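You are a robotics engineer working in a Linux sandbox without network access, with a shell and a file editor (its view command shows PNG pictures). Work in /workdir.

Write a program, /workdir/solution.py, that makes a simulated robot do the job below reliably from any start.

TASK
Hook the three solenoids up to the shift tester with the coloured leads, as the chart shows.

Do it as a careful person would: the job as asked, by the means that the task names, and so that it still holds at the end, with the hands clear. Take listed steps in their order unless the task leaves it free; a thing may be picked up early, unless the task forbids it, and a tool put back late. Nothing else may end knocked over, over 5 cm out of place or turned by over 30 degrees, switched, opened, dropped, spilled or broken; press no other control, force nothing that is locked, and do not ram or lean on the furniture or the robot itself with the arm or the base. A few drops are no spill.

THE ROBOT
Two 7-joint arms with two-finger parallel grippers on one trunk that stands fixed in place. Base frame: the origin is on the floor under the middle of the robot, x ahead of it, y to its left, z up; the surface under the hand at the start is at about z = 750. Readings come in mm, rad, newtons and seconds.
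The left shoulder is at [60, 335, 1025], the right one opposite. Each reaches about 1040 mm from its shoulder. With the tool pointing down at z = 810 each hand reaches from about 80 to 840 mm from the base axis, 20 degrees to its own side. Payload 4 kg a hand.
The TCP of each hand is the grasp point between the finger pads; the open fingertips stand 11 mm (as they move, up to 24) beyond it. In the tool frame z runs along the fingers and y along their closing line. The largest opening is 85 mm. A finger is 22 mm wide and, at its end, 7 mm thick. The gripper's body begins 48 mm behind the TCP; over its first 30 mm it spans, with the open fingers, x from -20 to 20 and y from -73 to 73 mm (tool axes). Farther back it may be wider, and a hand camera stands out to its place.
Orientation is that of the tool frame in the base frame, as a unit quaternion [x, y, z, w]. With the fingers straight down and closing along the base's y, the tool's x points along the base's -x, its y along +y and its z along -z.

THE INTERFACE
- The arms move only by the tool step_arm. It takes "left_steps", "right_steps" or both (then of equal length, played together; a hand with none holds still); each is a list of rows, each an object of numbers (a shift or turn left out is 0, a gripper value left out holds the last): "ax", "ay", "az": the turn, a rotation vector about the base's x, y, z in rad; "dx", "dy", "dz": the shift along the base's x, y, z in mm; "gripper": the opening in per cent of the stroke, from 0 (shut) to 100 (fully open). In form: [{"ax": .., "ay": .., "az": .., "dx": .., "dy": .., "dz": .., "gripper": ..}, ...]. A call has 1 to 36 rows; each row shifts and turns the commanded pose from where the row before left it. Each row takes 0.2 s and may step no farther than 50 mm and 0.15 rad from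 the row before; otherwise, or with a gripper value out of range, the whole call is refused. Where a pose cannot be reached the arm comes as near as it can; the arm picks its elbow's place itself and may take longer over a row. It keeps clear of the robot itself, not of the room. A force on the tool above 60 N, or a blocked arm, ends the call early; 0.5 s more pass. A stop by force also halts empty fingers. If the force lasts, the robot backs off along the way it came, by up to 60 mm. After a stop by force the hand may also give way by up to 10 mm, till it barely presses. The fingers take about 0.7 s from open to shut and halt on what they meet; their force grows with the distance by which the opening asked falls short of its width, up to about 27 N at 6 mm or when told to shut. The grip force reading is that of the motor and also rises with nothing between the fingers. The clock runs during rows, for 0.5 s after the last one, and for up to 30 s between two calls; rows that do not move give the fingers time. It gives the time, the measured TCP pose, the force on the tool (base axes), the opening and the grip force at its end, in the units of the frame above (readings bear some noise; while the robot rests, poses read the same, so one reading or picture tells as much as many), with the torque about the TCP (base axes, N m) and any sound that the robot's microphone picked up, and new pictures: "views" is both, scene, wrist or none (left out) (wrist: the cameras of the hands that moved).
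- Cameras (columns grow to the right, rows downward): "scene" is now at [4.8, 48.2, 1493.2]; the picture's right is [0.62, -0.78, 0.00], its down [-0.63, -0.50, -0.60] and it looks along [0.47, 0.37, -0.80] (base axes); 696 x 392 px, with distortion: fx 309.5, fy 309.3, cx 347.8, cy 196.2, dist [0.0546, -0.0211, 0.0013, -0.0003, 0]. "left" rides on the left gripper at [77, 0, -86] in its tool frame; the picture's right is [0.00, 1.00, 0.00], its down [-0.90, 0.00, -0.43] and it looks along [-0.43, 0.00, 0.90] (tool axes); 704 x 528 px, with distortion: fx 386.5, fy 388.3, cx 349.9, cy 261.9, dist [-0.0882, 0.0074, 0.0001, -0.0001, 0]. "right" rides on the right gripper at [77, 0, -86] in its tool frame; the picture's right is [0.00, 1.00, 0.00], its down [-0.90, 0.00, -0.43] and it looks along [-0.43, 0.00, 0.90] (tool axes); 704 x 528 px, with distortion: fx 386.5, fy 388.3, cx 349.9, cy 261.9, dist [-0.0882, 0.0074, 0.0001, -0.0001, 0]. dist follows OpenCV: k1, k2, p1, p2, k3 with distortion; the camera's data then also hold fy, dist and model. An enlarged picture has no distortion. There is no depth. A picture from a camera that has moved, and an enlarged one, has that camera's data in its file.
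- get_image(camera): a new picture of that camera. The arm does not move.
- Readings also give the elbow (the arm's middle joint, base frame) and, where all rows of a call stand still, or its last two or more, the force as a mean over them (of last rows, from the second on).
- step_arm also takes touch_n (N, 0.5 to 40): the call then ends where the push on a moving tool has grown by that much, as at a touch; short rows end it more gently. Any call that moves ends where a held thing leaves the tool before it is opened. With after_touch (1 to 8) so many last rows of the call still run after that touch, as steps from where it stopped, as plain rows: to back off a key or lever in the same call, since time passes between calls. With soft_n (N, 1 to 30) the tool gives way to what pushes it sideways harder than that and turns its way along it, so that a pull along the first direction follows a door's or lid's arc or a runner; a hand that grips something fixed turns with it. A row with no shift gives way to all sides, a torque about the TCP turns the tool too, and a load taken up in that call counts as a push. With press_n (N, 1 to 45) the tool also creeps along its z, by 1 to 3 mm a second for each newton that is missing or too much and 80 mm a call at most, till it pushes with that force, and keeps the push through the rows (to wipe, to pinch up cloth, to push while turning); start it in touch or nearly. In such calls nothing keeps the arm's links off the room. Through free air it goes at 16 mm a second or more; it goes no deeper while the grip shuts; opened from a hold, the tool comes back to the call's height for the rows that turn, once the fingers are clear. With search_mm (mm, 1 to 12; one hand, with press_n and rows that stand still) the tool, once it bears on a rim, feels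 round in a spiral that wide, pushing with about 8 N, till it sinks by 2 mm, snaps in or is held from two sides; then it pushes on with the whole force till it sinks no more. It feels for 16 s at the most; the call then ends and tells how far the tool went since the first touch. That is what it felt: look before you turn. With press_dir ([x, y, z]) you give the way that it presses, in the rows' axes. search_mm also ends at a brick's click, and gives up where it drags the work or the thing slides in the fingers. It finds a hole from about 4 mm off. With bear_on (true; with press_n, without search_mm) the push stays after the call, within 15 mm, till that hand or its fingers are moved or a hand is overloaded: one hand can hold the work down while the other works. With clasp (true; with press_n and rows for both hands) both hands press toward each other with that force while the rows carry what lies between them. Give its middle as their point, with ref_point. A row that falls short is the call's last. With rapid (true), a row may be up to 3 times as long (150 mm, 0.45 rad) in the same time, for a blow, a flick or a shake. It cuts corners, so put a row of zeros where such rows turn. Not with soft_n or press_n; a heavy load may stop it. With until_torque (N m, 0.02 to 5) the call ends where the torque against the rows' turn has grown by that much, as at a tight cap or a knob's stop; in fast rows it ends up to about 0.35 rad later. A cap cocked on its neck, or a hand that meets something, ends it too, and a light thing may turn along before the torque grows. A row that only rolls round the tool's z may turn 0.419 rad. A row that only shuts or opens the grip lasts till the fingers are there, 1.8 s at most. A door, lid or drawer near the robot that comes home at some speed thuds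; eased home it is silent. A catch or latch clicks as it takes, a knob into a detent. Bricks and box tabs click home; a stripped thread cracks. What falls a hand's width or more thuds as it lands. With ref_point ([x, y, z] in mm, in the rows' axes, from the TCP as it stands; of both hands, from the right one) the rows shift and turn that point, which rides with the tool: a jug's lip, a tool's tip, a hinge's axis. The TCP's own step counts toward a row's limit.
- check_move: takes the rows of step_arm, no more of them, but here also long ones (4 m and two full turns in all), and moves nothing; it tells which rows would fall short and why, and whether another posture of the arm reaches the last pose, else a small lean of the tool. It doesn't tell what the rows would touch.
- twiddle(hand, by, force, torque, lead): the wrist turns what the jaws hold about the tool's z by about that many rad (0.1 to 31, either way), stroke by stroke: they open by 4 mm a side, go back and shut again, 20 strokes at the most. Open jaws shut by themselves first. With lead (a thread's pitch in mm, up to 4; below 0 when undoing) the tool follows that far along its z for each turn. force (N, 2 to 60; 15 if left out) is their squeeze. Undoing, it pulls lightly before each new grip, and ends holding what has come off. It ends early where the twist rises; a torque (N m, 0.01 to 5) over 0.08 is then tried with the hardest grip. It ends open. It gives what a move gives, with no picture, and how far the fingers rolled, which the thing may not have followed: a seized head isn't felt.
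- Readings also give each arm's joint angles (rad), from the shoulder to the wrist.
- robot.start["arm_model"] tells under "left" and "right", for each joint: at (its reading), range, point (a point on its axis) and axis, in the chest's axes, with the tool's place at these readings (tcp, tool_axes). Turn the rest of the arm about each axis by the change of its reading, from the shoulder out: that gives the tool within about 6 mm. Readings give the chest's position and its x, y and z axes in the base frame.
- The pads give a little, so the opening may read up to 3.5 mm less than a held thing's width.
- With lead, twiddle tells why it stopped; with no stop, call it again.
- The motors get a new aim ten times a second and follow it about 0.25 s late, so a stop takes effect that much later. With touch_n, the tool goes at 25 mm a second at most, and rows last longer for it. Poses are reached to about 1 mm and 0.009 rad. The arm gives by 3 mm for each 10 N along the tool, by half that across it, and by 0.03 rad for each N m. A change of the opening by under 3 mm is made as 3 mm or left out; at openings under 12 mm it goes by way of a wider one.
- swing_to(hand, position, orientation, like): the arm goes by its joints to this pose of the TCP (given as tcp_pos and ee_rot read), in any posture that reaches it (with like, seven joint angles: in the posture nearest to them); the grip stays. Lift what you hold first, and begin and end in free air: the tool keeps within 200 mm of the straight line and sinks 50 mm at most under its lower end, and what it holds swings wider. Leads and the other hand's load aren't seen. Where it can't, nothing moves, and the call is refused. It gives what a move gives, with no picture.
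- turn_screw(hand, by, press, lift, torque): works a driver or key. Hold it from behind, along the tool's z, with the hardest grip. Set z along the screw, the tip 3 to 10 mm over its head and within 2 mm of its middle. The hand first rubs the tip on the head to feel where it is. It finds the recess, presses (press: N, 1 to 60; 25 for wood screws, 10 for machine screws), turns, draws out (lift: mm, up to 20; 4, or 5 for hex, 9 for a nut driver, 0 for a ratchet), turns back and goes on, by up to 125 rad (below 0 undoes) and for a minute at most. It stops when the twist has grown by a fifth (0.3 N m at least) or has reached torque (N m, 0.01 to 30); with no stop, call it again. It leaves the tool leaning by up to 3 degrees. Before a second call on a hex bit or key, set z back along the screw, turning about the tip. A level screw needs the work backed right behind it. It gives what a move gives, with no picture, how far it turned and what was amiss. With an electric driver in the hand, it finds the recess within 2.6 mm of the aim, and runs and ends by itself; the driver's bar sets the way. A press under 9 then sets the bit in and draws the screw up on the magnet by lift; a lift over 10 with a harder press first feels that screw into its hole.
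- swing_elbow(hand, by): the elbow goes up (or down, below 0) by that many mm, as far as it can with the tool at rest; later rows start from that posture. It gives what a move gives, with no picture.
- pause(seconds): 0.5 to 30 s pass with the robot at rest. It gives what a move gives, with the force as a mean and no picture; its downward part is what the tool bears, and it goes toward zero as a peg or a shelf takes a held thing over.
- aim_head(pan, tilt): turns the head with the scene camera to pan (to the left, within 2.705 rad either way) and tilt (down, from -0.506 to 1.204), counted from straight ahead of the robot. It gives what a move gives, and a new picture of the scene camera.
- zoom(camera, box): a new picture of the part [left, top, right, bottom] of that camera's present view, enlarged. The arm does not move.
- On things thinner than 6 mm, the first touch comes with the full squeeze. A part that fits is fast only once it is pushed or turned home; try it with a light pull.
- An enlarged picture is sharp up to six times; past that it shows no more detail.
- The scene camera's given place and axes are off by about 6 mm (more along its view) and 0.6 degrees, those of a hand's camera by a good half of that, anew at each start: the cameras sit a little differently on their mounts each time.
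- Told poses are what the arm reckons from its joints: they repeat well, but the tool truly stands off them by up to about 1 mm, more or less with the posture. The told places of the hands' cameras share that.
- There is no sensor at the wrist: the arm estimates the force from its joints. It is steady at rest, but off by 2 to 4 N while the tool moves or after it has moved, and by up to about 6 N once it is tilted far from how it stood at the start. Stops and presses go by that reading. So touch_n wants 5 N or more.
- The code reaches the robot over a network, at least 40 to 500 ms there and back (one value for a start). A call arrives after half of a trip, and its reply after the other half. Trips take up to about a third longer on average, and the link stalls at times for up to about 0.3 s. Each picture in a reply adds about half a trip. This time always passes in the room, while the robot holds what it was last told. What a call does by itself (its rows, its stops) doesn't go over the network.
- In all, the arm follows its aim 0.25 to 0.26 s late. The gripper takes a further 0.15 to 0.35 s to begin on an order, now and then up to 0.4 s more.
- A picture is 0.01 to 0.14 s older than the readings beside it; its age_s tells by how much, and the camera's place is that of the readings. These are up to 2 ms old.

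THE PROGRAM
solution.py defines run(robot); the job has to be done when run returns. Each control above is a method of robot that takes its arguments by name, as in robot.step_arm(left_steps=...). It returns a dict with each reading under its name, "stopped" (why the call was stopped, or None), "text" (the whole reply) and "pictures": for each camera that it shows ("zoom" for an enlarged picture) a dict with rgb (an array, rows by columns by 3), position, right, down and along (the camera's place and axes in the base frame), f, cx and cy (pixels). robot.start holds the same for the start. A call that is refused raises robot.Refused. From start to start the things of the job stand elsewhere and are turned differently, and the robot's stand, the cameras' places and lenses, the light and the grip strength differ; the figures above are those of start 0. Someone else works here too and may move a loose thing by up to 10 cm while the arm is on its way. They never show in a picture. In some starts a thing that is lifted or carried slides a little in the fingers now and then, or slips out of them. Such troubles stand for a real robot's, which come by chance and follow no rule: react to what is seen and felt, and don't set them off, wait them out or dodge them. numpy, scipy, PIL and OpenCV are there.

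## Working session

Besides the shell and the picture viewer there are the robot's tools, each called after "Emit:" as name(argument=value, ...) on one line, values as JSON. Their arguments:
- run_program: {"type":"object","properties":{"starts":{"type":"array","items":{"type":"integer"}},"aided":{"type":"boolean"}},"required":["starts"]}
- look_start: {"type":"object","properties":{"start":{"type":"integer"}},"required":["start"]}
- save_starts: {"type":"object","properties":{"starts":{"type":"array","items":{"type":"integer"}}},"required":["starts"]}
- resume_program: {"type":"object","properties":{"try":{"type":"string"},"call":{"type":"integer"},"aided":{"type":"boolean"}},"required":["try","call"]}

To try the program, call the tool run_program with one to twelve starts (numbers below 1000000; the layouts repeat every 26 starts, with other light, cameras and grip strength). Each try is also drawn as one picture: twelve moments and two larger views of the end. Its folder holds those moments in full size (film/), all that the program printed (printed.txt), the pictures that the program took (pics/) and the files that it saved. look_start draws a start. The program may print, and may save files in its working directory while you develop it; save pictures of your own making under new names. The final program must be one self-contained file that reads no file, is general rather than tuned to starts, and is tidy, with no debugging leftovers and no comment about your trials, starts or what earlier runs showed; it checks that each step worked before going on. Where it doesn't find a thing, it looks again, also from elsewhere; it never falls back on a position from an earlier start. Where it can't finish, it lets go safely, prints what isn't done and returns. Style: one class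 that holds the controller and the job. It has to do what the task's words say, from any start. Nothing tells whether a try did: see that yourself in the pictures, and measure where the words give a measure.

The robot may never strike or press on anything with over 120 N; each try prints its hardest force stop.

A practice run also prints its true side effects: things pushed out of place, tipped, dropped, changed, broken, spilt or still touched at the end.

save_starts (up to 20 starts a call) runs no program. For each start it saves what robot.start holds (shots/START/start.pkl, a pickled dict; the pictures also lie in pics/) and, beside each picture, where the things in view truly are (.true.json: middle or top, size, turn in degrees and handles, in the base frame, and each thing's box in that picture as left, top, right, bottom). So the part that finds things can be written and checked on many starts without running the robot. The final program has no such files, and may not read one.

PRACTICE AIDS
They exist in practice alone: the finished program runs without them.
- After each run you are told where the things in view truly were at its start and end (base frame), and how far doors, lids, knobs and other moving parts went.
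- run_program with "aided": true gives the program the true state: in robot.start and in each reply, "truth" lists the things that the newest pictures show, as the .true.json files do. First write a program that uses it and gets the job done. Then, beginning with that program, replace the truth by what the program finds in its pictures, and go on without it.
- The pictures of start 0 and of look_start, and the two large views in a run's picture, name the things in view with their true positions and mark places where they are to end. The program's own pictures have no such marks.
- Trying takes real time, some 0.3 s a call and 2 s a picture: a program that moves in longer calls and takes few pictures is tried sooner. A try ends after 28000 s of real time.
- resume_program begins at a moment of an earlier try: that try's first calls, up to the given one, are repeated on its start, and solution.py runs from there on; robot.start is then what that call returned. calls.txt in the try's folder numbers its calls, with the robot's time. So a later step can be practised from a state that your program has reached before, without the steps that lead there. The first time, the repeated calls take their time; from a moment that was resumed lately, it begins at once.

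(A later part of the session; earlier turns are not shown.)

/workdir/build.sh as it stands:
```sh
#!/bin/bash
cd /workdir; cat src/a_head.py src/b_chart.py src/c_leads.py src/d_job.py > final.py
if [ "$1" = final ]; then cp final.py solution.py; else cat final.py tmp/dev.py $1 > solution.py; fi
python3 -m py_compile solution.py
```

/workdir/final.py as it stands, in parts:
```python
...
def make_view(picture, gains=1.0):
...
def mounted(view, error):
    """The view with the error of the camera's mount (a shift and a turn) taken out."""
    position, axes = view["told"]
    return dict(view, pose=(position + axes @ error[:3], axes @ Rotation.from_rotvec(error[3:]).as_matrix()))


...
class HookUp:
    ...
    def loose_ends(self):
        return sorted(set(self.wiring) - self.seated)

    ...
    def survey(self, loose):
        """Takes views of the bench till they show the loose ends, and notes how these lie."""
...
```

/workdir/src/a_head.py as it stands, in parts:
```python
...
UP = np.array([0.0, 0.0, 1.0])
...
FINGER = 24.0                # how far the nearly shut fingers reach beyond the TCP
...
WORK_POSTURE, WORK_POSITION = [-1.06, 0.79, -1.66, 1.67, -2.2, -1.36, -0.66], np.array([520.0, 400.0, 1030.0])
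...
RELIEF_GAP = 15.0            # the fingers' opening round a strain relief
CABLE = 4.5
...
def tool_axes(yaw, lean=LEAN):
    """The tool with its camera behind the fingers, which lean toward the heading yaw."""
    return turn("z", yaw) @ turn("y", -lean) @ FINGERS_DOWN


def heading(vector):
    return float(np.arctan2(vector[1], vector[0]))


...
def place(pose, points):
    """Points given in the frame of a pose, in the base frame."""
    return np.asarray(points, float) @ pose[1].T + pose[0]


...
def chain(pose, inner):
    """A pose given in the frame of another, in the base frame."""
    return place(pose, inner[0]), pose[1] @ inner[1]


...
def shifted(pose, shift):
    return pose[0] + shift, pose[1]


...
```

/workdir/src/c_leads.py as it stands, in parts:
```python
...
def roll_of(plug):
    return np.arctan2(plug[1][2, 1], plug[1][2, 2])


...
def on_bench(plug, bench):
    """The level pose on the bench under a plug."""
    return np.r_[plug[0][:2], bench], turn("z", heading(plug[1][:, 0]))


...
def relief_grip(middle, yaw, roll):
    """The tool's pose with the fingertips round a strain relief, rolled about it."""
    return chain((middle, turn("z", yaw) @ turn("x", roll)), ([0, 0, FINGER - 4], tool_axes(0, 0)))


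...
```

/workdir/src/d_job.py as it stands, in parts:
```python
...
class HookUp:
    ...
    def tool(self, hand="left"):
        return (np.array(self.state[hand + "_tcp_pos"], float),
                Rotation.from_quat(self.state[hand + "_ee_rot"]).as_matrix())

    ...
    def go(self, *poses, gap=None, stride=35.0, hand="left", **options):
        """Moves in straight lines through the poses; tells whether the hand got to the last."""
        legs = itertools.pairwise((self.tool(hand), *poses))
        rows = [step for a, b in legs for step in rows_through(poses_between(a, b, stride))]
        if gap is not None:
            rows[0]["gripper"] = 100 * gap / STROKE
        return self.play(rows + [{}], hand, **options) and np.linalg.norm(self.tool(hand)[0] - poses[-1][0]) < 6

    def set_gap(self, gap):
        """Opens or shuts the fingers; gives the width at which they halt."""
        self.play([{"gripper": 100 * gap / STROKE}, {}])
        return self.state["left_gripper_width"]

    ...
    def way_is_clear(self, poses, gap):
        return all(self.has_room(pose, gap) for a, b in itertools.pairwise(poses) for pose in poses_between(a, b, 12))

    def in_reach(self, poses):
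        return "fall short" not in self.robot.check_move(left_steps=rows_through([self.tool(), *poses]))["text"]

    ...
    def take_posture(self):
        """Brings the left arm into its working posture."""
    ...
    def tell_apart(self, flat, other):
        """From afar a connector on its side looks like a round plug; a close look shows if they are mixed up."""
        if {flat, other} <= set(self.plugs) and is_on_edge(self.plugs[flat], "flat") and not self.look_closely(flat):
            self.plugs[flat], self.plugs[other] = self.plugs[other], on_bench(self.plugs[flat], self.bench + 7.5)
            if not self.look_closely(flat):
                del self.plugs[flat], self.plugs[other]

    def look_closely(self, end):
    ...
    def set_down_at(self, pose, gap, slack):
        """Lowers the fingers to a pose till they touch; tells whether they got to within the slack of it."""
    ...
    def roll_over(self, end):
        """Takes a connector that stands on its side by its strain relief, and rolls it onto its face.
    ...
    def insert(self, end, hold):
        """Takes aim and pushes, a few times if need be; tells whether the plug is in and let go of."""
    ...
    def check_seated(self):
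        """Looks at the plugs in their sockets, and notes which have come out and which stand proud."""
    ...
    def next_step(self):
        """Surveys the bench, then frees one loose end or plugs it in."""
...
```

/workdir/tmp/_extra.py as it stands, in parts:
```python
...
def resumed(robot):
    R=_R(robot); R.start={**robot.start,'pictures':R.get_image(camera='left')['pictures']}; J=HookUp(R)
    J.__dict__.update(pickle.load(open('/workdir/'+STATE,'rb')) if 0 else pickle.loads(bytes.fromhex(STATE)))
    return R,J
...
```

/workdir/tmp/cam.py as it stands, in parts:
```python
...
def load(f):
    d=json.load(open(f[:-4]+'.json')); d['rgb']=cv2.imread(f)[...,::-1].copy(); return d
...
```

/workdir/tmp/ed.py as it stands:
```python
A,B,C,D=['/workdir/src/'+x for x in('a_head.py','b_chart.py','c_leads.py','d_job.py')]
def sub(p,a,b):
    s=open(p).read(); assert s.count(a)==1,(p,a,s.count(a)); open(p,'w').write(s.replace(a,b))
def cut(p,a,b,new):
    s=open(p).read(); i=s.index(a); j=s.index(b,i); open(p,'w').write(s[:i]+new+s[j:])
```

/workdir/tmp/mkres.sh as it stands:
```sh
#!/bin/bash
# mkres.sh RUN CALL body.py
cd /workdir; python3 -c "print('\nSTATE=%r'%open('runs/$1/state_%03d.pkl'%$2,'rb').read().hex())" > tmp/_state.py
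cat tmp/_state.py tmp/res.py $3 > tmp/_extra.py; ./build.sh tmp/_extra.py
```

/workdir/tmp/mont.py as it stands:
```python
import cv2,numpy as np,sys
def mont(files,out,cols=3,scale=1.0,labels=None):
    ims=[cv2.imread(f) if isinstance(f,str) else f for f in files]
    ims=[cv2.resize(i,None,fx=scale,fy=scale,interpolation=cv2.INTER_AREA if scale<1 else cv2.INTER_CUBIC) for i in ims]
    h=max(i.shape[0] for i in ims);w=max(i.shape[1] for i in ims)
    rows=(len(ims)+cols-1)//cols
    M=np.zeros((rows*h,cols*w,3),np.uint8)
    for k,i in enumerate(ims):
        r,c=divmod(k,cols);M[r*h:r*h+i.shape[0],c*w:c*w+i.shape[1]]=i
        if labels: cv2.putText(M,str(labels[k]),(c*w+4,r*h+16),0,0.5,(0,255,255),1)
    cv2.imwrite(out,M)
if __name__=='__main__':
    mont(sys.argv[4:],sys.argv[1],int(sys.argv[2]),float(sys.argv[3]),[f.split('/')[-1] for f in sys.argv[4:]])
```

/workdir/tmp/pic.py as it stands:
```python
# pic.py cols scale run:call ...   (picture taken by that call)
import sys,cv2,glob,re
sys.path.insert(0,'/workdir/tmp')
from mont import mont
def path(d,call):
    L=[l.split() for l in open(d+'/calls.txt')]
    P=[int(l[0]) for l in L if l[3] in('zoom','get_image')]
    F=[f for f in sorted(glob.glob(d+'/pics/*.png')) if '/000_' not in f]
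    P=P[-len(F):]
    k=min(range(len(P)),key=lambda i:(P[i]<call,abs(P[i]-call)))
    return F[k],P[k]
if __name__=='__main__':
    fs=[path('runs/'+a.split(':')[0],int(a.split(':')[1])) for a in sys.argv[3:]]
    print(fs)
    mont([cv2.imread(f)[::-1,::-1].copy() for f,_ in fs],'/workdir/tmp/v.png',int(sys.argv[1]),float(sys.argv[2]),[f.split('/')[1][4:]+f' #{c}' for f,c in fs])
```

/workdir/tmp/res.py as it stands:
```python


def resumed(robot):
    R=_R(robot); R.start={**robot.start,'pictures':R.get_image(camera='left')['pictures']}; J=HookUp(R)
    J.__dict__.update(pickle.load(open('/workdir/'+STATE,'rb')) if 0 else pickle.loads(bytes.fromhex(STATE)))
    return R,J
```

```bash
cd /workdir && cut -c1-170 runs/041_start110/log.txt | grep -v "get_image\|  T " > tmp/o.txt; grep -n "^>\|^<\|heard" tmp/o.txt | cut -c1-130 | head -60; awk '/> press_back/{f=1} f' tmp/o.txt | head -90
```

```text
1:> check_seated  
32:< check_seated None 
35:> survey  
39:< survey view view view {('red', 'round'):<[557.2, 418.8, 756.6] ypr[0.38, 0.0, 0.0]>} 
40:> try_end (red, round) <[557.2, 418.8, 756.6] ypr[0.38, 0.0, 0.0]>
45:< try_end False <[556.0, 419.8, 756.6] ypr[0.34, 0.0, 0.0]> crowd 8
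46:> nudge (red, round) <[556.0, 419.8, 756.6] ypr[0.34, 0.0, 0.0]>
57:< nudge True 
59:> survey  
64:< survey view view view {('red', 'round'):<[563.8, 429.3, 756.6] ypr[0.28, 0.0, 0.0]>} 
65:> try_end (red, round) <[563.8, 429.3, 756.6] ypr[0.28, 0.0, 0.0]>
70:< try_end False <[563.5, 429.3, 756.6] ypr[0.28, 0.0, 0.0]> crowd 7
71:> shift_aside (red, round) <[563.5, 429.3, 756.6] ypr[0.28, 0.0, 0.0]>
90:< shift_aside True 
92:> survey  
97:< survey view view view {('red', 'round'):<[550.5, 401.5, 756.6] ypr[0.14, 0.0, 0.0]>} 
98:> try_end (red, round) <[550.5, 401.5, 756.6] ypr[0.14, 0.0, 0.0]>
103:< try_end False <[550.5, 401.5, 756.6] ypr[0.14, 0.0, 0.0]> crowd 9
104:> nudge (red, round) <[550.5, 401.5, 756.6] ypr[0.14, 0.0, 0.0]>
109:< nudge False 
110:> shift_aside (red, round) <[550.5, 401.5, 756.6] ypr[0.14, 0.0, 0.0]>
131:< shift_aside True 
133:> survey  
138:< survey view view view {('red', 'round'):<[552.4, 394.0, 756.6] ypr[0.5, 0.0, 0.0]>} 
139:> try_end (red, round) <[552.4, 394.0, 756.6] ypr[0.5, 0.0, 0.0]>
178:      #111 653s p[637.7, 489.5, 822.8] F[-12.0, 0.9, 0.9] w15.2/37.8  heard: snap
184:< try_end True <[552.3, 394.0, 756.6] ypr[0.5, 0.0, 0.0]> crowd 6
185:> check_seated  
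219:< check_seated None 
220:> press_back (yellow, round) 2.08 
250:< press_back None 
251:> press_back (yellow, flat) 2.50 
280:< press_back None 
281:> check_seated  
299:< check_seated None 
> press_back (yellow, round) 2.08 
  > take <[633.6, 444.9, 822.1] ypr[-3.14, 0.26, -3.142]> 15.00 
    #128 675s p[633.0, 445.1, 937.7] F[-1.2, 0.0, -3.8] w25.7/0.0 
    #129 676s p[633.4, 445.0, 887.0] F[-0.6, 0.7, -1.9] w25.7/0.1 
    #130 679s p[633.9, 444.7, 832.5] F[0.0, 0.3, -0.6] w25.7/0.0 
    #131 681s p[633.3, 444.5, 822.8] F[-0.1, 0.2, -2.4] w25.7/0.0 
    #132 682s p[633.2, 444.7, 822.8] F[-0.6, 0.2, -1.7] w15.2/37.9 
  < take True 
  > push_home <[659.2, 444.9, 797.1] ypr[0.001, 0.0, 0.0]> round 7.92 
    #133 683s p[633.3, 444.6, 823.0] F[-3.5, 1.0, -0.8] w15.2/37.5 
    #134 684s p[633.4, 444.7, 823.0] F[-5.4, 0.8, 0.1] w15.2/37.8 
    #135 685s p[633.4, 444.7, 823.1] F[-7.2, 0.5, 0.7] w15.2/37.6 
    #136 685s p[634.8, 444.6, 823.2] F[-11.5, 1.8, 2.5] w15.2/37.6 
    #137 686s p[635.8, 444.8, 823.0] F[-10.2, 1.8, 2.2] w15.2/37.6 
    #138 687s p[636.1, 444.9, 823.1] F[-13.1, 0.9, 2.6] w15.2/37.5 
    #139 688s p[636.2, 445.0, 823.2] F[-15.0, -0.3, 2.0] w15.2/37.1 
    #140 688s p[636.3, 445.0, 823.3] F[-17.6, 0.0, 2.7] w15.2/38.1 
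    #141 689s p[636.0, 445.0, 823.6] F[-19.6, -0.3, 3.2] w15.2/37.9 
    #142 690s p[636.0, 445.0, 823.6] F[-22.2, 0.1, 4.0] w15.2/38.2 
    #143 691s p[636.1, 445.1, 823.7] F[-25.6, -0.9, 3.5] w15.2/38.1 
    #144 691s p[636.2, 445.0, 823.8] F[-28.1, -0.4, 4.4] w15.2/38.0 
    #145 692s p[636.3, 445.1, 823.8] F[-29.3, -1.0, 3.2] w15.2/37.7 
    #146 693s p[635.7, 445.0, 823.4] F[-4.8, -0.3, -4.4] w15.2/37.1 
    #147 694s p[635.6, 445.0, 823.3] F[-3.4, 0.2, -5.9] w15.2/38.3 
    #148 694s p[635.6, 445.0, 823.3] F[-2.9, 0.8, -8.3] w15.2/38.1 
    #149 695s p[635.5, 445.0, 823.2] F[-0.8, 0.1, -8.5] w15.2/38.1 
    #150 696s p[635.5, 445.0, 823.2] F[-1.0, -0.1, -8.3] w15.2/37.9 
  < push_home False 
  #151 698s p[635.6, 445.0, 823.3] F[-0.9, 0.1, -3.9] w22.1/0.0 
  #152 699s p[629.1, 444.5, 854.4] F[-2.3, 1.0, -6.7] w22.1/0.0 
< press_back None 
> press_back (yellow, flat) 2.50 
  > take <[633.7, 170.1, 822.2] ypr[3.141, 0.26, 3.142]> 20.00 
    #153 700s p[628.7, 445.0, 889.4] F[-0.1, 1.8, -2.1] w22.1/0.0 
    #154 703s p[634.1, 170.0, 936.8] F[-0.1, 0.1, -2.6] w30.0/0.0 
    #155 704s p[633.1, 169.7, 887.4] F[-0.6, -1.3, -2.0] w30.0/0.0 
    #156 707s p[633.9, 169.8, 833.3] F[-0.1, 1.1, -0.4] w30.0/0.0 
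    #157 708s p[634.3, 170.3, 822.4] F[-0.3, 0.8, -1.7] w30.0/0.1 
    #158 710s p[634.3, 170.3, 822.6] F[-0.4, 0.7, -1.4] w20.1/37.2 
  < take True 
  > push_home <[658.7, 170.1, 797.2] ypr[-0.0, 0.0, 0.0]> flat 6.50 
    #159 711s p[634.3, 170.3, 822.6] F[-2.8, 0.4, -1.1] w20.1/38.0 
    #160 712s p[634.4, 170.2, 822.6] F[-7.0, 1.0, -0.8] w20.1/37.9 
    #161 712s p[634.4, 170.2, 822.7] F[-9.2, 1.1, 0.6] w20.1/37.7 
    #162 713s p[635.6, 170.2, 822.9] F[-10.2, 2.4, -0.2] w20.1/37.7 
    #163 714s p[636.9, 170.0, 822.9] F[-11.1, 2.8, 1.1] w20.1/38.2 
    #164 714s p[637.1, 169.9, 823.0] F[-13.5, 3.1, 2.3] w20.1/37.5 
    #165 715s p[637.2, 169.9, 823.0] F[-15.3, 3.1, 2.6] w20.1/37.8 
    #166 716s p[637.3, 169.9, 823.1] F[-16.9, 3.1, 2.9] w20.1/38.1 
    #167 717s p[637.4, 169.9, 823.2] F[-18.9, 2.9, 0.9] w20.1/37.8 
    #168 718s p[637.3, 169.9, 823.1] F[-21.5, 3.2, 2.1] w20.1/37.8 
    #169 718s p[637.3, 169.9, 823.2] F[-23.3, 3.1, 2.1] w20.1/37.6 
    #170 719s p[637.4, 169.9, 823.2] F[-26.6, 2.9, 2.9] w20.1/38.1 
    #171 720s p[637.5, 169.9, 823.3] F[-28.1, 3.1, 2.0] w20.1/37.9 
    #172 721s p[637.6, 169.8, 823.4] F[-30.7, 4.1, 2.8] w20.1/37.9 
    #173 721s p[637.1, 170.1, 822.9] F[-6.0, -1.2, -4.8] w20.1/37.5 
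    #174 722s p[636.9, 170.1, 822.8] F[-3.1, -1.2, -3.4] w20.1/37.8 
  < push_home False 
  #175 724s p[636.9, 170.1, 822.9] F[-0.1, 0.7, -2.1] w26.7/0.3 
  #176 726s p[632.7, 172.4, 855.9] F[-1.4, 1.0, -3.0] w26.7/0.0 
< press_back None 
> check_seated  
  #177 726s p[632.4, 172.2, 888.5] F[-0.4, -2.8, -3.5] w26.7/0.1 
  #178 729s p[634.8, 445.0, 931.6] F[-1.2, 0.2, -2.5] w85.1/0.0 
  #179 zoom 
    fit <[-0.2, 0.1, -0.0] ypr[0.01, 0.0, 0.0]> 0.134
  < stands_out 0.22 
    fit <[0.1, 0.1, -0.0] ypr[-0.01, 0.0, 0.0]> 0.069
  < stands_out 0.09 
    fit <[-0.1, -0.0, -0.0] ypr[-0.01, 0.0, 0.0]> 0.047
  < stands_out 0.15 
  #180 731s p[634.2, 213.8, 931.8] F[-0.3, 0.8, -2.0] w85.1/0.1 
  #181 zoom 
    fit <[0.3, -0.4, 0.0] ypr[0.0, 0.0, 0.0]> 0.039
  < stands_out 0.37 
    fit <[-0.1, -0.3, -0.0] ypr[0.0, 0.0, 0.0]> 0.042
  < stands_out 0.29 
    fit <[0.4, -0.3, 0.0] ypr[0.0, 0.0, 0.0]> 0.033
  < stands_out 0.34 
< check_seated None 
#182 733s p[634.2, 214.1, 932.0] F[-0.3, 0.7, -1.9] w85.1/0.1 
```

```bash
cd /workdir && ./build.sh && cat > tmp/t14.py <<'E'
import sys,json,glob,pickle,cv2,re,numpy as np
sys.path[:0]=['/workdir','/workdir/tmp']
import final as F, final_v6 as O
from pic import path
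from multiprocessing import Pool
def one(d):
    out=[]; n=0
    L=[l.split() for l in open(d+'/calls.txt')]; G={int(l[0]):l[3] for l in L}
    for sf in sorted(glob.glob(d+'/state_*.pkl')):
        c=int(sf[-7:-4]); S=pickle.load(open(sf,'rb'))
        files=[]
        for line in open(d+'/log.txt').read().split(f'=== step at call {c} ')[1].split('< survey')[0].split('\n'):
            m=re.match(r'\s*#(\d+) get_image',line)
            if m: files.append(m.group(1))
        P=[f for f in sorted(glob.glob(d+'/pics/*.png')) if '/000_' not in f]
        order=re.findall(r'#(\d+) (?:get_image|zoom)',open(d+'/log.txt').read())
        files=[P[order.index(k)] for k in files]
        res=[]
        for M in (O,F):
            class J(M.HookUp):
                def __init__(s): s.__dict__.update(S); s.k=0; s.close=0
                def travel(s,*a): pass
                def look_closely(s,e): s.close+=1; return {'x':1}
                def look(s):
                    f=files[s.k]; s.k+=1; p=json.load(open(f[:-4]+'.json')); p['rgb']=cv2.imread(f)[...,::-1]
                    return M.mounted(M.make_view(p,s.gains),s.mount)
            j=J()
            try: j.survey(j.loose_ends())
            except IndexError: j.k=99
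            res.append(j)
        a,b=res; n+=1
        diff=[(e,a.plugs[e][0].round() if e in a.plugs else None,b.plugs[e][0].round() if e in b.plugs else None) for e in set(a.plugs)|set(b.plugs) if e not in a.plugs or e not in b.plugs or np.linalg.norm(a.plugs[e][0]-b.plugs[e][0])>6]
        if diff or a.k!=b.k or b.close: out.append(f'{d} {c} views {a.k} {b.k} close {b.close} {diff}')
    return n,out
if __name__=='__main__':
    R=Pool(4).map(one,sorted(glob.glob('runs/029_*')+glob.glob('runs/025_*')))
    print(sum(r[0] for r in R)); print('\n'.join(l for r in R for l in r[1]))
E
nproc; time python3 tmp/t14.py
```

```text
2
Still running in the background as job /tmp/bash_jobs.1000/63f5a6e7191d (pid 8842).
```

```bash
cat /tmp/bash_jobs.1000/63f5a6e7191d/stdout /tmp/bash_jobs.1000/63f5a6e7191d/stderr | cut -c1-260
```

```text
2
246
runs/025_start52 38 views 3 3 close 1 []
runs/025_start52 133 views 3 3 close 1 []
runs/025_start52 170 views 3 3 close 1 []
runs/025_start52 209 views 3 3 close 1 []
runs/025_start52 247 views 3 3 close 1 []
runs/025_start52 286 views 4 3 close 1 [(('red', 'round'), array([537., 726., 758.]), array([458., 323., 758.])), (('red', 'flat'), array([457., 322., 760.]), array([535., 725., 760.]))]
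runs/025_start52 302 views 4 3 close 1 [(('red', 'round'), array([537., 726., 758.]), array([440., 331., 758.])), (('red', 'flat'), array([440., 330., 760.]), array([535., 725., 760.]))]
runs/025_start52 318 views 3 3 close 1 []
runs/025_start52 332 views 4 3 close 1 [(('red', 'round'), array([537., 727., 758.]), array([441., 330., 758.])), (('red', 'flat'), array([442., 329., 760.]), array([535., 725., 760.]))]
runs/025_start52 348 views 3 3 close 1 []
runs/025_start52 362 views 4 3 close 1 [(('red', 'round'), array([537., 726., 758.]), array([441., 330., 758.])), (('red', 'flat'), array([441., 328., 760.]), array([535., 725., 760.]))]
runs/025_start52 378 views 3 3 close 1 []
runs/025_start52 392 views 3 3 close 1 []
runs/025_start52 406 views 3 3 close 1 []
runs/025_start52 420 views 3 3 close 1 []
runs/025_start52 434 views 3 3 close 1 []
runs/025_start52 448 views 3 3 close 1 []
runs/025_start52 462 views 3 3 close 1 []
runs/025_start52 476 views 3 3 close 1 []
runs/025_start52 490 views 3 3 close 1 []
runs/025_start52 504 views 3 3 close 1 []
runs/025_start52 518 views 3 3 close 1 []
runs/025_start52 532 views 3 3 close 1 []
runs/025_start52 546 views 3 3 close 1 []
runs/025_start52 560 views 3 3 close 1 []
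runs/025_start52 574 views 3 3 close 1 []
runs/025_start52 588 views 4 3 close 1 [(('red', 'round'), array([537., 724., 758.]), array([448., 323., 758.])), (('red', 'flat'), array([448., 321., 760.]), array([535., 722., 760.]))]
runs/025_start52 604 views 3 3 close 1 []
runs/025_start52 618 views 3 3 close 1 []
runs/025_start63 54 views 3 3 close 1 []
runs/025_start63 70 views 3 3 close 1 []
runs/025_start63 84 views 3 3 close 1 []
runs/025_start63 98 views 3 3 close 1 []
runs/025_start63 112 views 3 3 close 1 []
runs/025_start63 126 views 3 3 close 1 []
runs/025_start63 140 views 3 3 close 1 []
runs/025_start63 154 views 3 3 close 1 []
runs/025_start63 168 views 3 3 close 1 []
runs/025_start63 182 views 3 3 close 1 []
runs/025_start63 196 views 3 3 close 1 []
runs/025_start63 210 views 3 3 close 1 []
runs/025_start63 224 views 3 3 close 1 []
runs/025_start63 238 views 3 3 close 1 []
runs/025_start63 252 views 3 3 close 1 []
runs/025_start63 266 views 3 3 close 1 []
runs/025_start63 280 views 3 3 close 1 []
runs/025_start63 294 views 3 3 close 1 []
runs/025_start63 308 views 3 3 close 1 []
runs/025_start63 322 views 3 3 close 1 []
runs/025_start63 336 views 3 3 close 1 []
runs/025_start63 350 views 3 3 close 1 []
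runs/025_start63 364 views 3 3 close 1 []
runs/025_start63 378 views 3 3 close 1 []
runs/025_start63 392 views 3 3 close 1 []
runs/025_start63 406 views 3 3 close 1 []
runs/025_start63 420 views 3 3 close 1 []
runs/025_start63 434 views 3 3 close 1 []
runs/029_start78 195 views 5 3 close 1 []
runs/029_start78 215 views 5 3 close 1 []

real	11m31.356s
user	19m42.927s
sys	2m24.225s
```

```bash
cd /workdir && python3 - <<'E'
import sys; sys.path.insert(0,'tmp')
from ed import *
sub(D,'''            self.plugs[flat], self.plugs[other] = self.plugs[other], on_bench(self.plugs[flat], self.bench + 7.5)
            if not self.look_closely(flat):
                del self.plugs[flat], self.plugs[other]
''','''            first = self.plugs
            self.plugs = first | {flat: first[other], other: on_bench(first[flat], first[other][0][2])}
            if not self.look_closely(flat):
                self.plugs = first
''')
E
cat > tmp/x4.py <<'E'
def run(robot):
    R,J=resumed(robot)
    for _ in range(9):
        if J.loose_ends(): J.next_step()
    J.check_seated(); print(J.loose_ends())
E
tmp/mkres.sh 030_start104 0 tmp/x4.py; tail -12 runs/039_start104/calls.txt
```

```text
354 570.9 s step_arm
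355 572.2 s step_arm
356 574.8 s step_arm
357 576.9 s swing_to
358 578.3 s step_arm
359 578.3 s get_image
360 580.7 s step_arm
361 580.8 s get_image
362 584.1 s step_arm
363 584.2 s get_image
364 588.6 s step_arm
365 588.7 s zoom
```

Emit:
resume_program(try="runs/039_start104", call=357)

```text
start 104: the program ran to its end; ended at 893 s after 192 calls; force stops 0; side effects: none; picture: runs/042_start104/film.png
truly, at the start (base frame, mm): red test lead middle [593.0, 517.0, 753.0]; red round-pin plug middle [538.0, 719.0, 757.0], turned 12.0 degrees; red flat connector middle [649.0, 316.0, 757.0], turned -168.0 degrees; yellow test lead middle [598.0, 385.0, 754.0]; yellow round-pin plug middle [629.0, 593.0, 757.0], turned -10.0 degrees; yellow flat connector middle [574.0, 176.0, 757.0], turned 173.0 degrees; blue test lead middle [552.0, 383.0, 753.0]; blue round-pin plug middle [594.0, 586.0, 758.0], turned -18.0 degrees; blue flat connector middle [534.0, 174.0, 757.0], turned 176.0 degrees; scored rotor middle [570.0, -30.0, 787.0], turned -90.0 degrees; flange nut middle [550.0, -160.0, 801.0], turned -90.0 degrees; pump cover middle [550.0, -210.0, 799.0], turned -90.0 degrees; new rotor middle [550.0, -210.0, 796.0], turned -90.0 degrees
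truly, at the end (base frame, mm): red test lead middle [522.0, 384.0, 762.0]; red round-pin plug middle [531.0, 594.0, 757.0], turned 141.0 degrees; red flat connector middle [542.0, 197.0, 760.0], turned 44.0 degrees; yellow test lead middle [562.0, 411.0, 774.0]; yellow round-pin plug middle [646.0, 545.0, 798.0], turned -90.0 degrees; yellow flat connector middle [645.0, 270.0, 798.0], turned -90.0 degrees; blue test lead middle [540.0, 441.0, 773.0]; blue round-pin plug middle [646.0, 500.0, 798.0], turned -90.0 degrees; blue flat connector middle [645.0, 360.0, 798.0], turned -90.0 degrees; hook-up chart middle [889.0, 419.0, 908.0], turned -91.0 degrees; scored rotor middle [570.0, -30.0, 787.0], turned -90.0 degrees; pump cover middle [550.0, -210.0, 799.0], turned -90.0 degrees; scrap tray middle [570.0, -410.0, 766.0], turned -90.0 degrees; new rotor middle [550.0, -210.0, 796.0], turned -90.0 degrees; flange nut middle [550.0, -160.0, 801.0], turned -90.0 degrees
[('red', 'flat'), ('red', 'round')]
```

```bash
cd /workdir && grep "^< survey\|^> [ntsr]\|^  > [rp]\|< look_closely\|open_place" runs/042_start104/log.txt | grep -v "^> survey" | cut -c1-200; python3 - <<'E'
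import sys,cv2,glob
sys.path.insert(0,'tmp')
from mont import mont
fs=[f for f in sorted(glob.glob('runs/042_start104/pics/*_left.png')) if '/000' not in f][3::3]
mont([cv2.imread(f)[::-1,::-1][130:480,0:600].copy() for f in fs[:9]],'tmp/v.png',3,0.95,[f[-12:] for f in fs])
E
```

```text
  < look_closely view <[502.8, 222.7, 758.6] ypr[-0.322, 0.0, 1.571]> crowd 0
< survey view view view view {('red', 'round'):<[535.7, 599.3, 756.1] ypr[1.62, 0.0, 0.0]>, ('red', 'flat'):<[502.8, 222.7, 758.6] ypr[-0.322, 0.0, 1.571]>} 
> try_end (red, flat) <[502.8, 222.7, 758.6] ypr[-0.322, 0.0, 1.571]>
  < look_closely view <[502.8, 222.7, 758.6] ypr[-0.322, 0.0, 1.571]> crowd 0
  > roll_over (red, flat) <[502.8, 222.7, 758.6] ypr[-0.322, 0.0, 1.571]>
  < look_closely view <[504.7, 223.5, 758.6] ypr[-0.322, 0.0, 1.571]> crowd 0
< survey view view view view {('red', 'round'):<[536.5, 598.4, 756.1] ypr[1.6, 0.0, 0.0]>, ('red', 'flat'):<[504.7, 223.5, 758.6] ypr[-0.322, 0.0, 1.571]>} 
> try_end (red, flat) <[504.7, 223.5, 758.6] ypr[-0.322, 0.0, 1.571]>
  < look_closely view <[504.6, 223.6, 758.6] ypr[-0.322, 0.0, 1.571]> crowd 0
  > roll_over (red, flat) <[504.6, 223.6, 758.6] ypr[-0.322, 0.0, 1.571]>
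  < look_closely view <[493.0, 197.8, 758.6] ypr[-0.782, 0.0, 1.571]> crowd 0
< survey view view view view {('red', 'round'):<[537.0, 598.1, 756.1] ypr[1.62, 0.0, 0.0]>, ('red', 'flat'):<[493.0, 197.8, 758.6] ypr[-0.782, 0.0, 1.571]>} 
> nudge (red, flat) <[493.0, 197.8, 758.6] ypr[-0.782, 0.0, 1.571]>
  < look_closely view <[492.6, 197.9, 759.1] ypr[-0.822, 0.0, 1.473]> crowd 0
  < look_closely view <[493.8, 198.2, 759.1] ypr[-0.842, 0.0, 1.473]> crowd 0
< survey view view view view {('red', 'round'):<[537.2, 599.3, 756.1] ypr[1.62, 0.0, 0.0]>, ('red', 'flat'):<[493.8, 198.2, 759.1] ypr[-0.842, 0.0, 1.473]>} 
> try_end (red, flat) <[493.8, 198.2, 759.1] ypr[-0.842, 0.0, 1.473]>
  < look_closely view <[493.9, 198.2, 759.1] ypr[-0.862, 0.0, 1.473]> crowd 0
  > roll_over (red, flat) <[493.9, 198.2, 759.1] ypr[-0.862, 0.0, 1.473]>
  < look_closely view <[498.1, 198.9, 758.6] ypr[-0.702, 0.0, 1.571]> crowd 0
< survey view view view view {('red', 'round'):<[538.6, 596.3, 756.1] ypr[1.54, 0.0, 0.0]>, ('red', 'flat'):<[498.1, 198.9, 758.6] ypr[-0.702, 0.0, 1.571]>} 
> try_end (red, flat) <[498.1, 198.9, 758.6] ypr[-0.702, 0.0, 1.571]>
  < look_closely view <[498.1, 198.8, 758.6] ypr[-0.702, 0.0, 1.571]> crowd 0
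  > roll_over (red, flat) <[498.1, 198.8, 758.6] ypr[-0.702, 0.0, 1.571]>
  < look_closely view <[485.3, 187.5, 758.6] ypr[-0.902, 0.0, 1.571]> crowd 0
< survey view view view view {('red', 'round'):<[539.2, 590.6, 756.1] ypr[1.6, 0.0, 0.0]>, ('red', 'flat'):<[485.3, 187.5, 758.6] ypr[-0.902, 0.0, 1.571]>} 
> nudge (red, round) <[539.2, 590.6, 756.1] ypr[1.6, 0.0, 0.0]>
  < look_closely view <[539.8, 591.0, 756.1] ypr[1.6, 0.0, 0.0]> crowd 0
  < look_closely view <[485.2, 187.2, 758.6] ypr[-0.902, 0.0, 1.571]> crowd 0
< survey view view view view {('red', 'round'):<[528.2, 590.8, 756.1] ypr[1.62, 0.0, 0.0]>, ('red', 'flat'):<[485.2, 187.2, 758.6] ypr[-0.902, 0.0, 1.571]>} 
> shift_aside (red, flat) <[485.2, 187.2, 758.6] ypr[-0.902, 0.0, 1.571]>
  > open_place (red, flat) <[485.2, 187.2, 758.6] ypr[-0.902, 0.0, 1.571]> <[468.1, 252.5, 772.6] ypr[-1.937, 0.0, -3.142]> 
  < open_place <[518.1, 252.5, 772.6] ypr[-1.937, 0.0, -3.142]> 
  < look_closely view <[529.7, 184.1, 758.6] ypr[-0.982, 0.0, 1.571]> crowd 0
< survey view view view view {('red', 'round'):<[529.1, 595.9, 756.1] ypr[1.58, 0.0, 0.0]>, ('red', 'flat'):<[529.7, 184.1, 758.6] ypr[-0.982, 0.0, 1.571]>} 
> try_end (red, flat) <[529.7, 184.1, 758.6] ypr[-0.982, 0.0, 1.571]>
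  < look_closely view <[529.4, 184.1, 759.1] ypr[-1.042, 0.0, 1.473]> crowd 0
  > roll_over (red, flat) <[529.4, 184.1, 759.1] ypr[-1.042, 0.0, 1.473]>
  < look_closely view <[536.5, 189.6, 759.1] ypr[-0.722, 0.0, 1.473]> crowd 0
< survey view view view view {('red', 'round'):<[529.4, 595.9, 756.1] ypr[1.6, 0.0, 0.0]>, ('red', 'flat'):<[536.5, 189.6, 759.1] ypr[-0.722, 0.0, 1.473]>} 
> try_end (red, flat) <[536.5, 189.6, 759.1] ypr[-0.722, 0.0, 1.473]>
  < look_closely view <[536.4, 189.9, 759.1] ypr[-0.742, 0.0, 1.473]> crowd 0
  > roll_over (red, flat) <[536.4, 189.9, 759.1] ypr[-0.742, 0.0, 1.473]>
```

View /workdir/tmp/v.png

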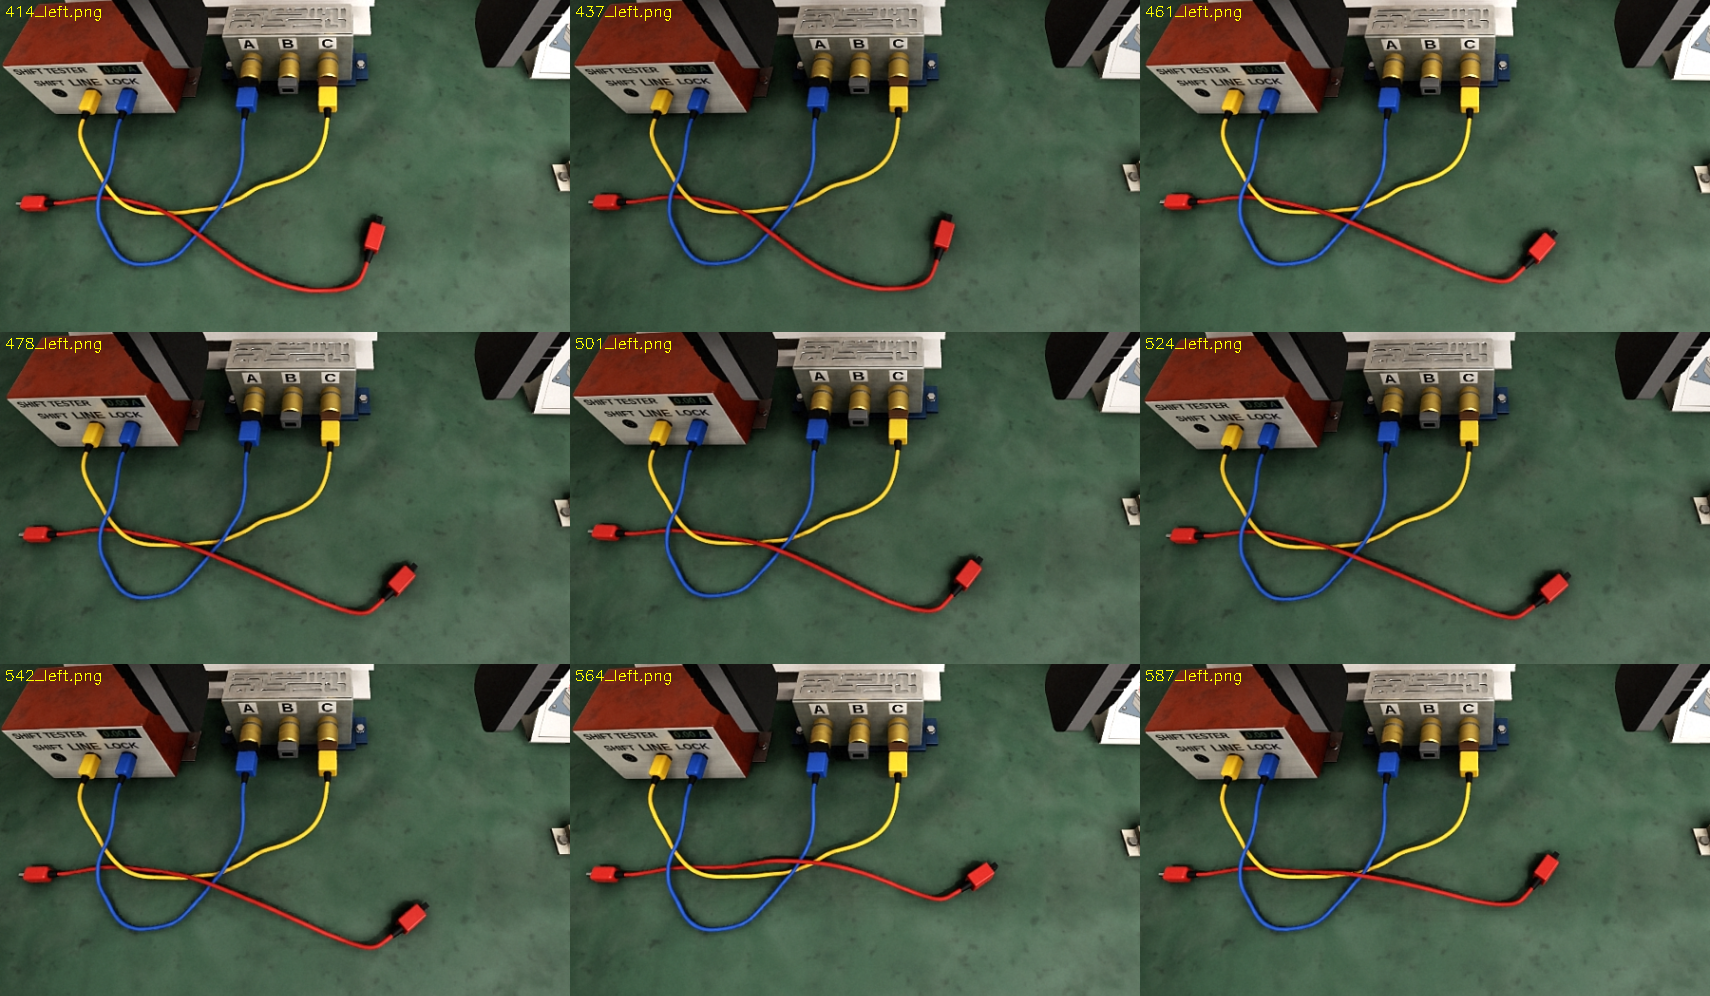

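```bash
cd /workdir && cat > tmp/x12.py <<'E'
def run(robot):
    R,J=resumed(robot); end=('red','flat')
    def see():
        J.survey(J.loose_ends()); p=J.plugs[end]; print(heading(p[1][:,0]),roll_of(p)); return p
    p=see()
    g=chain(on_bench(p,J.bench),([-50,0,FINGER-3.5],tool_axes(0,0)))
    print(J.set_down_at(g,40,7)); J.look(); print(J.set_gap(0)); J.look(); J.set_gap(30); J.look()
    p=see()
    J.roll_over(end)
    p=see()
E
tmp/mkres.sh 030_start104 0 tmp/x12.py
```

```text
(no output)
```

Emit:
resume_program(try="runs/030_start104", call=326)

```text
start 104: the program ran to its end; ended at 598 s after 47 calls; force stops 0; side effects: none; picture: runs/043_start104/film.png
truly, at the start (base frame, mm): red test lead middle [593.0, 517.0, 753.0]; red round-pin plug middle [538.0, 719.0, 757.0], turned 12.0 degrees; red flat connector middle [649.0, 316.0, 757.0], turned -168.0 degrees; yellow test lead middle [598.0, 385.0, 754.0]; yellow round-pin plug middle [629.0, 593.0, 757.0], turned -10.0 degrees; yellow flat connector middle [574.0, 176.0, 757.0], turned 173.0 degrees; blue test lead middle [552.0, 383.0, 753.0]; blue round-pin plug middle [594.0, 586.0, 758.0], turned -18.0 degrees; blue flat connector middle [534.0, 174.0, 757.0], turned 176.0 degrees; scored rotor middle [570.0, -30.0, 787.0], turned -90.0 degrees; flange nut middle [550.0, -160.0, 801.0], turned -90.0 degrees; pump cover middle [550.0, -210.0, 799.0], turned -90.0 degrees; new rotor middle [550.0, -210.0, 796.0], turned -90.0 degrees
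truly, at the end (base frame, mm): red test lead middle [527.0, 507.0, 760.0]; red round-pin plug middle [520.0, 715.0, 757.0], turned 133.0 degrees; red flat connector middle [535.0, 319.0, 760.0], turned -12.0 degrees; yellow test lead middle [561.0, 411.0, 776.0]; yellow round-pin plug middle [646.0, 545.0, 798.0], turned -90.0 degrees; yellow flat connector middle [645.0, 270.0, 798.0], turned -90.0 degrees; blue test lead middle [540.0, 441.0, 773.0]; blue round-pin plug middle [646.0, 500.0, 798.0], turned -90.0 degrees; blue flat connector middle [645.0, 360.0, 798.0], turned -90.0 degrees; hook-up chart middle [889.0, 419.0, 908.0], turned -91.0 degrees; scored rotor middle [570.0, -30.0, 787.0], turned -90.0 degrees; pump cover middle [550.0, -210.0, 799.0], turned -90.0 degrees; scrap tray middle [570.0, -410.0, 766.0], turned -90.0 degrees; new rotor middle [550.0, -210.0, 796.0], turned -90.0 degrees; flange nut middle [550.0, -160.0, 801.0], turned -90.0 degrees
-0.8215926535897934 1.5707963267948963
True
2.9
-0.7015926535897932 1.4726215563702154
-0.5815926535897933 1.5707963267948963
```

```bash
cd /workdir && python3 - <<'E'
import sys,cv2,glob
sys.path.insert(0,'tmp')
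from mont import mont
fs=[f for f in sorted(glob.glob('runs/043_start104/pics/*.png')) if '/000' not in f]
fs=[fs[k] for k in (3,4,5,6,7,10,11,14,15) if k<len(fs)]
mont([cv2.imread(f)[::-1,::-1].copy() for f in fs],'tmp/v.png',3,0.75,[f[-12:] for f in fs])
E
```

```text
(no output)
```

View /workdir/tmp/v.png

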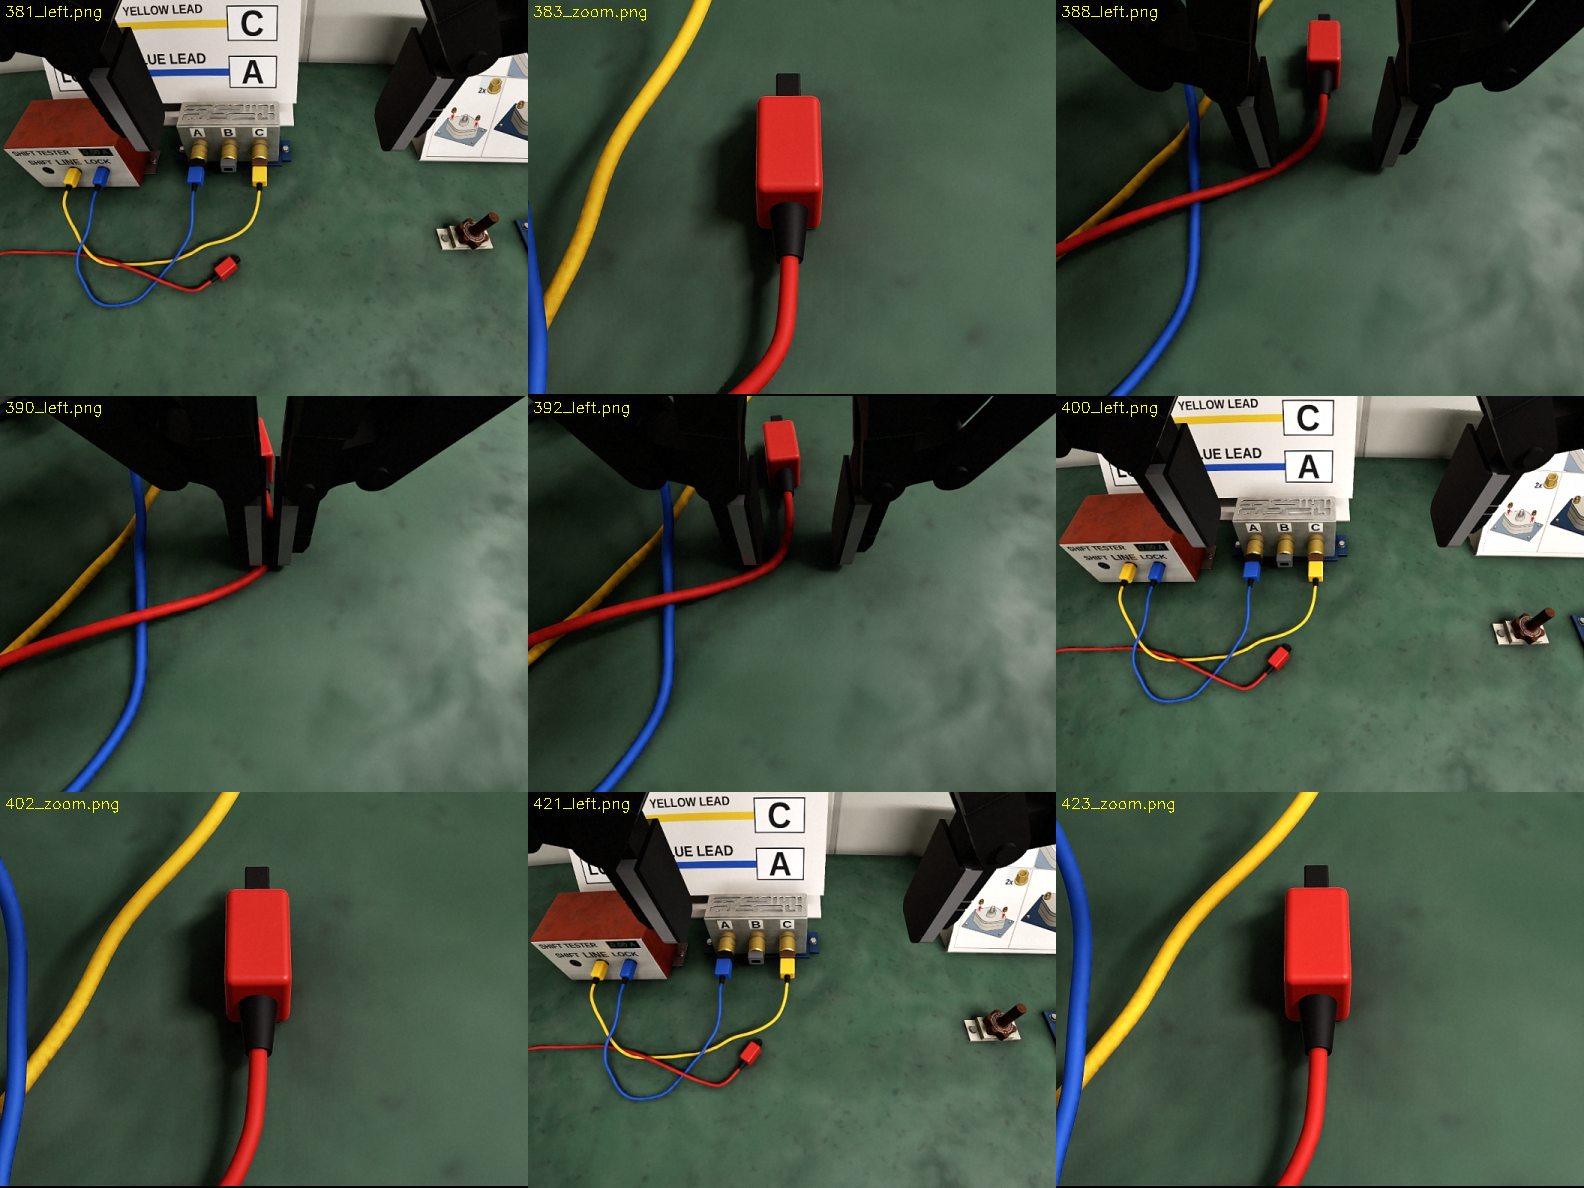

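```bash
cd /workdir && cat > tmp/x13.py <<'E'
def run(robot):
    R,J=resumed(robot); end=('red','flat')
    def see():
        J.survey(J.loose_ends()); p=J.plugs[end]; print(heading(p[1][:,0]),roll_of(p)); return p
    plug=see(); relief, yaw = place(plug, [-27, 0, 0]), heading(plug[1][:, 0])
    chosen=None
    for over,side in itertools.product((2.0,1.7,1.4),(1,-1)):
        way=[relief_grip(relief+lift*UP,course,side*roll) for lift,course,roll in ((0,yaw,-0.45),(130,yaw,0),(130,0,0.95),(130,0,over),(130,0,0.95),(10,0,0.95))]
        away = shifted(way[-1], 15 * UP - 30 * way[-1][1][:, 2])
        ok=J.way_is_clear(way,RELIEF_GAP),J.in_reach([*way,away]); print(over,side,ok)
        if all(ok) and not chosen: chosen=way,away
    way,away=chosen
    if J.set_down_at(way[0], RELIEF_GAP, slack=4) and J.set_gap(0) > CABLE - 2:
        for w in way[1:]: J.go(w, touch_n=10); J.look()
    J.set_gap(RELIEF_GAP)
    J.go(shifted(J.tool(), away[0] - way[-1][0]), touch_n=10)
    J.travel((WORK_POSITION, tool_axes(0))); J.take_posture()
    see()
E
tmp/mkres.sh 030_start104 0 tmp/x13.py
```

```text
(no output)
```

Emit:
resume_program(try="runs/030_start104", call=326)

```text
start 104: the program ran to its end; ended at 590 s after 41 calls; force stops 0; side effects: none; picture: runs/044_start104/film.png
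truly, at the start (base frame, mm): red test lead middle [593.0, 517.0, 753.0]; red round-pin plug middle [538.0, 719.0, 757.0], turned 12.0 degrees; red flat connector middle [649.0, 316.0, 757.0], turned -168.0 degrees; yellow test lead middle [598.0, 385.0, 754.0]; yellow round-pin plug middle [629.0, 593.0, 757.0], turned -10.0 degrees; yellow flat connector middle [574.0, 176.0, 757.0], turned 173.0 degrees; blue test lead middle [552.0, 383.0, 753.0]; blue round-pin plug middle [594.0, 586.0, 758.0], turned -18.0 degrees; blue flat connector middle [534.0, 174.0, 757.0], turned 176.0 degrees; scored rotor middle [570.0, -30.0, 787.0], turned -90.0 degrees; flange nut middle [550.0, -160.0, 801.0], turned -90.0 degrees; pump cover middle [550.0, -210.0, 799.0], turned -90.0 degrees; new rotor middle [550.0, -210.0, 796.0], turned -90.0 degrees
truly, at the end (base frame, mm): red test lead middle [528.0, 452.0, 762.0]; red round-pin plug middle [537.0, 661.0, 757.0], turned -108.0 degrees; red flat connector middle [533.0, 259.0, 760.0], turned 51.0 degrees; yellow test lead middle [562.0, 411.0, 774.0]; yellow round-pin plug middle [646.0, 545.0, 798.0], turned -90.0 degrees; yellow flat connector middle [645.0, 270.0, 798.0], turned -90.0 degrees; blue test lead middle [540.0, 441.0, 774.0]; blue round-pin plug middle [646.0, 500.0, 798.0], turned -90.0 degrees; blue flat connector middle [645.0, 360.0, 798.0], turned -90.0 degrees; pump cover middle [550.0, -210.0, 799.0], turned -90.0 degrees; scrap tray middle [570.0, -410.0, 766.0], turned -90.0 degrees; new rotor middle [550.0, -210.0, 796.0], turned -90.0 degrees; scored rotor middle [570.0, -30.0, 787.0], turned -90.0 degrees; flange nut middle [550.0, -160.0, 801.0], turned -90.0 degrees
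-0.8215926535897934 1.5707963267948963
2.0 1 (False, True)
2.0 -1 (False, True)
1.7 1 (False, True)
1.7 -1 (False, True)
1.4 1 (True, True)
1.4 -1 (True, True)
-0.6815926535897935 0.0
```

```bash
cd /workdir && cat > tmp/last.py <<'E'
import sys,cv2,glob
sys.path.insert(0,'/workdir/tmp')
from mont import mont
fs=[f for f in sorted(glob.glob(f'runs/{sys.argv[1]}/pics/*.png')) if '/000' not in f][-int(sys.argv[2]):]
mont([cv2.imread(f)[::-1,::-1].copy() for f in fs],'tmp/v.png',4,0.6,[f[-12:] for f in fs])
E
python3 tmp/last.py 044_start104 8
```

```text
(no output)
```

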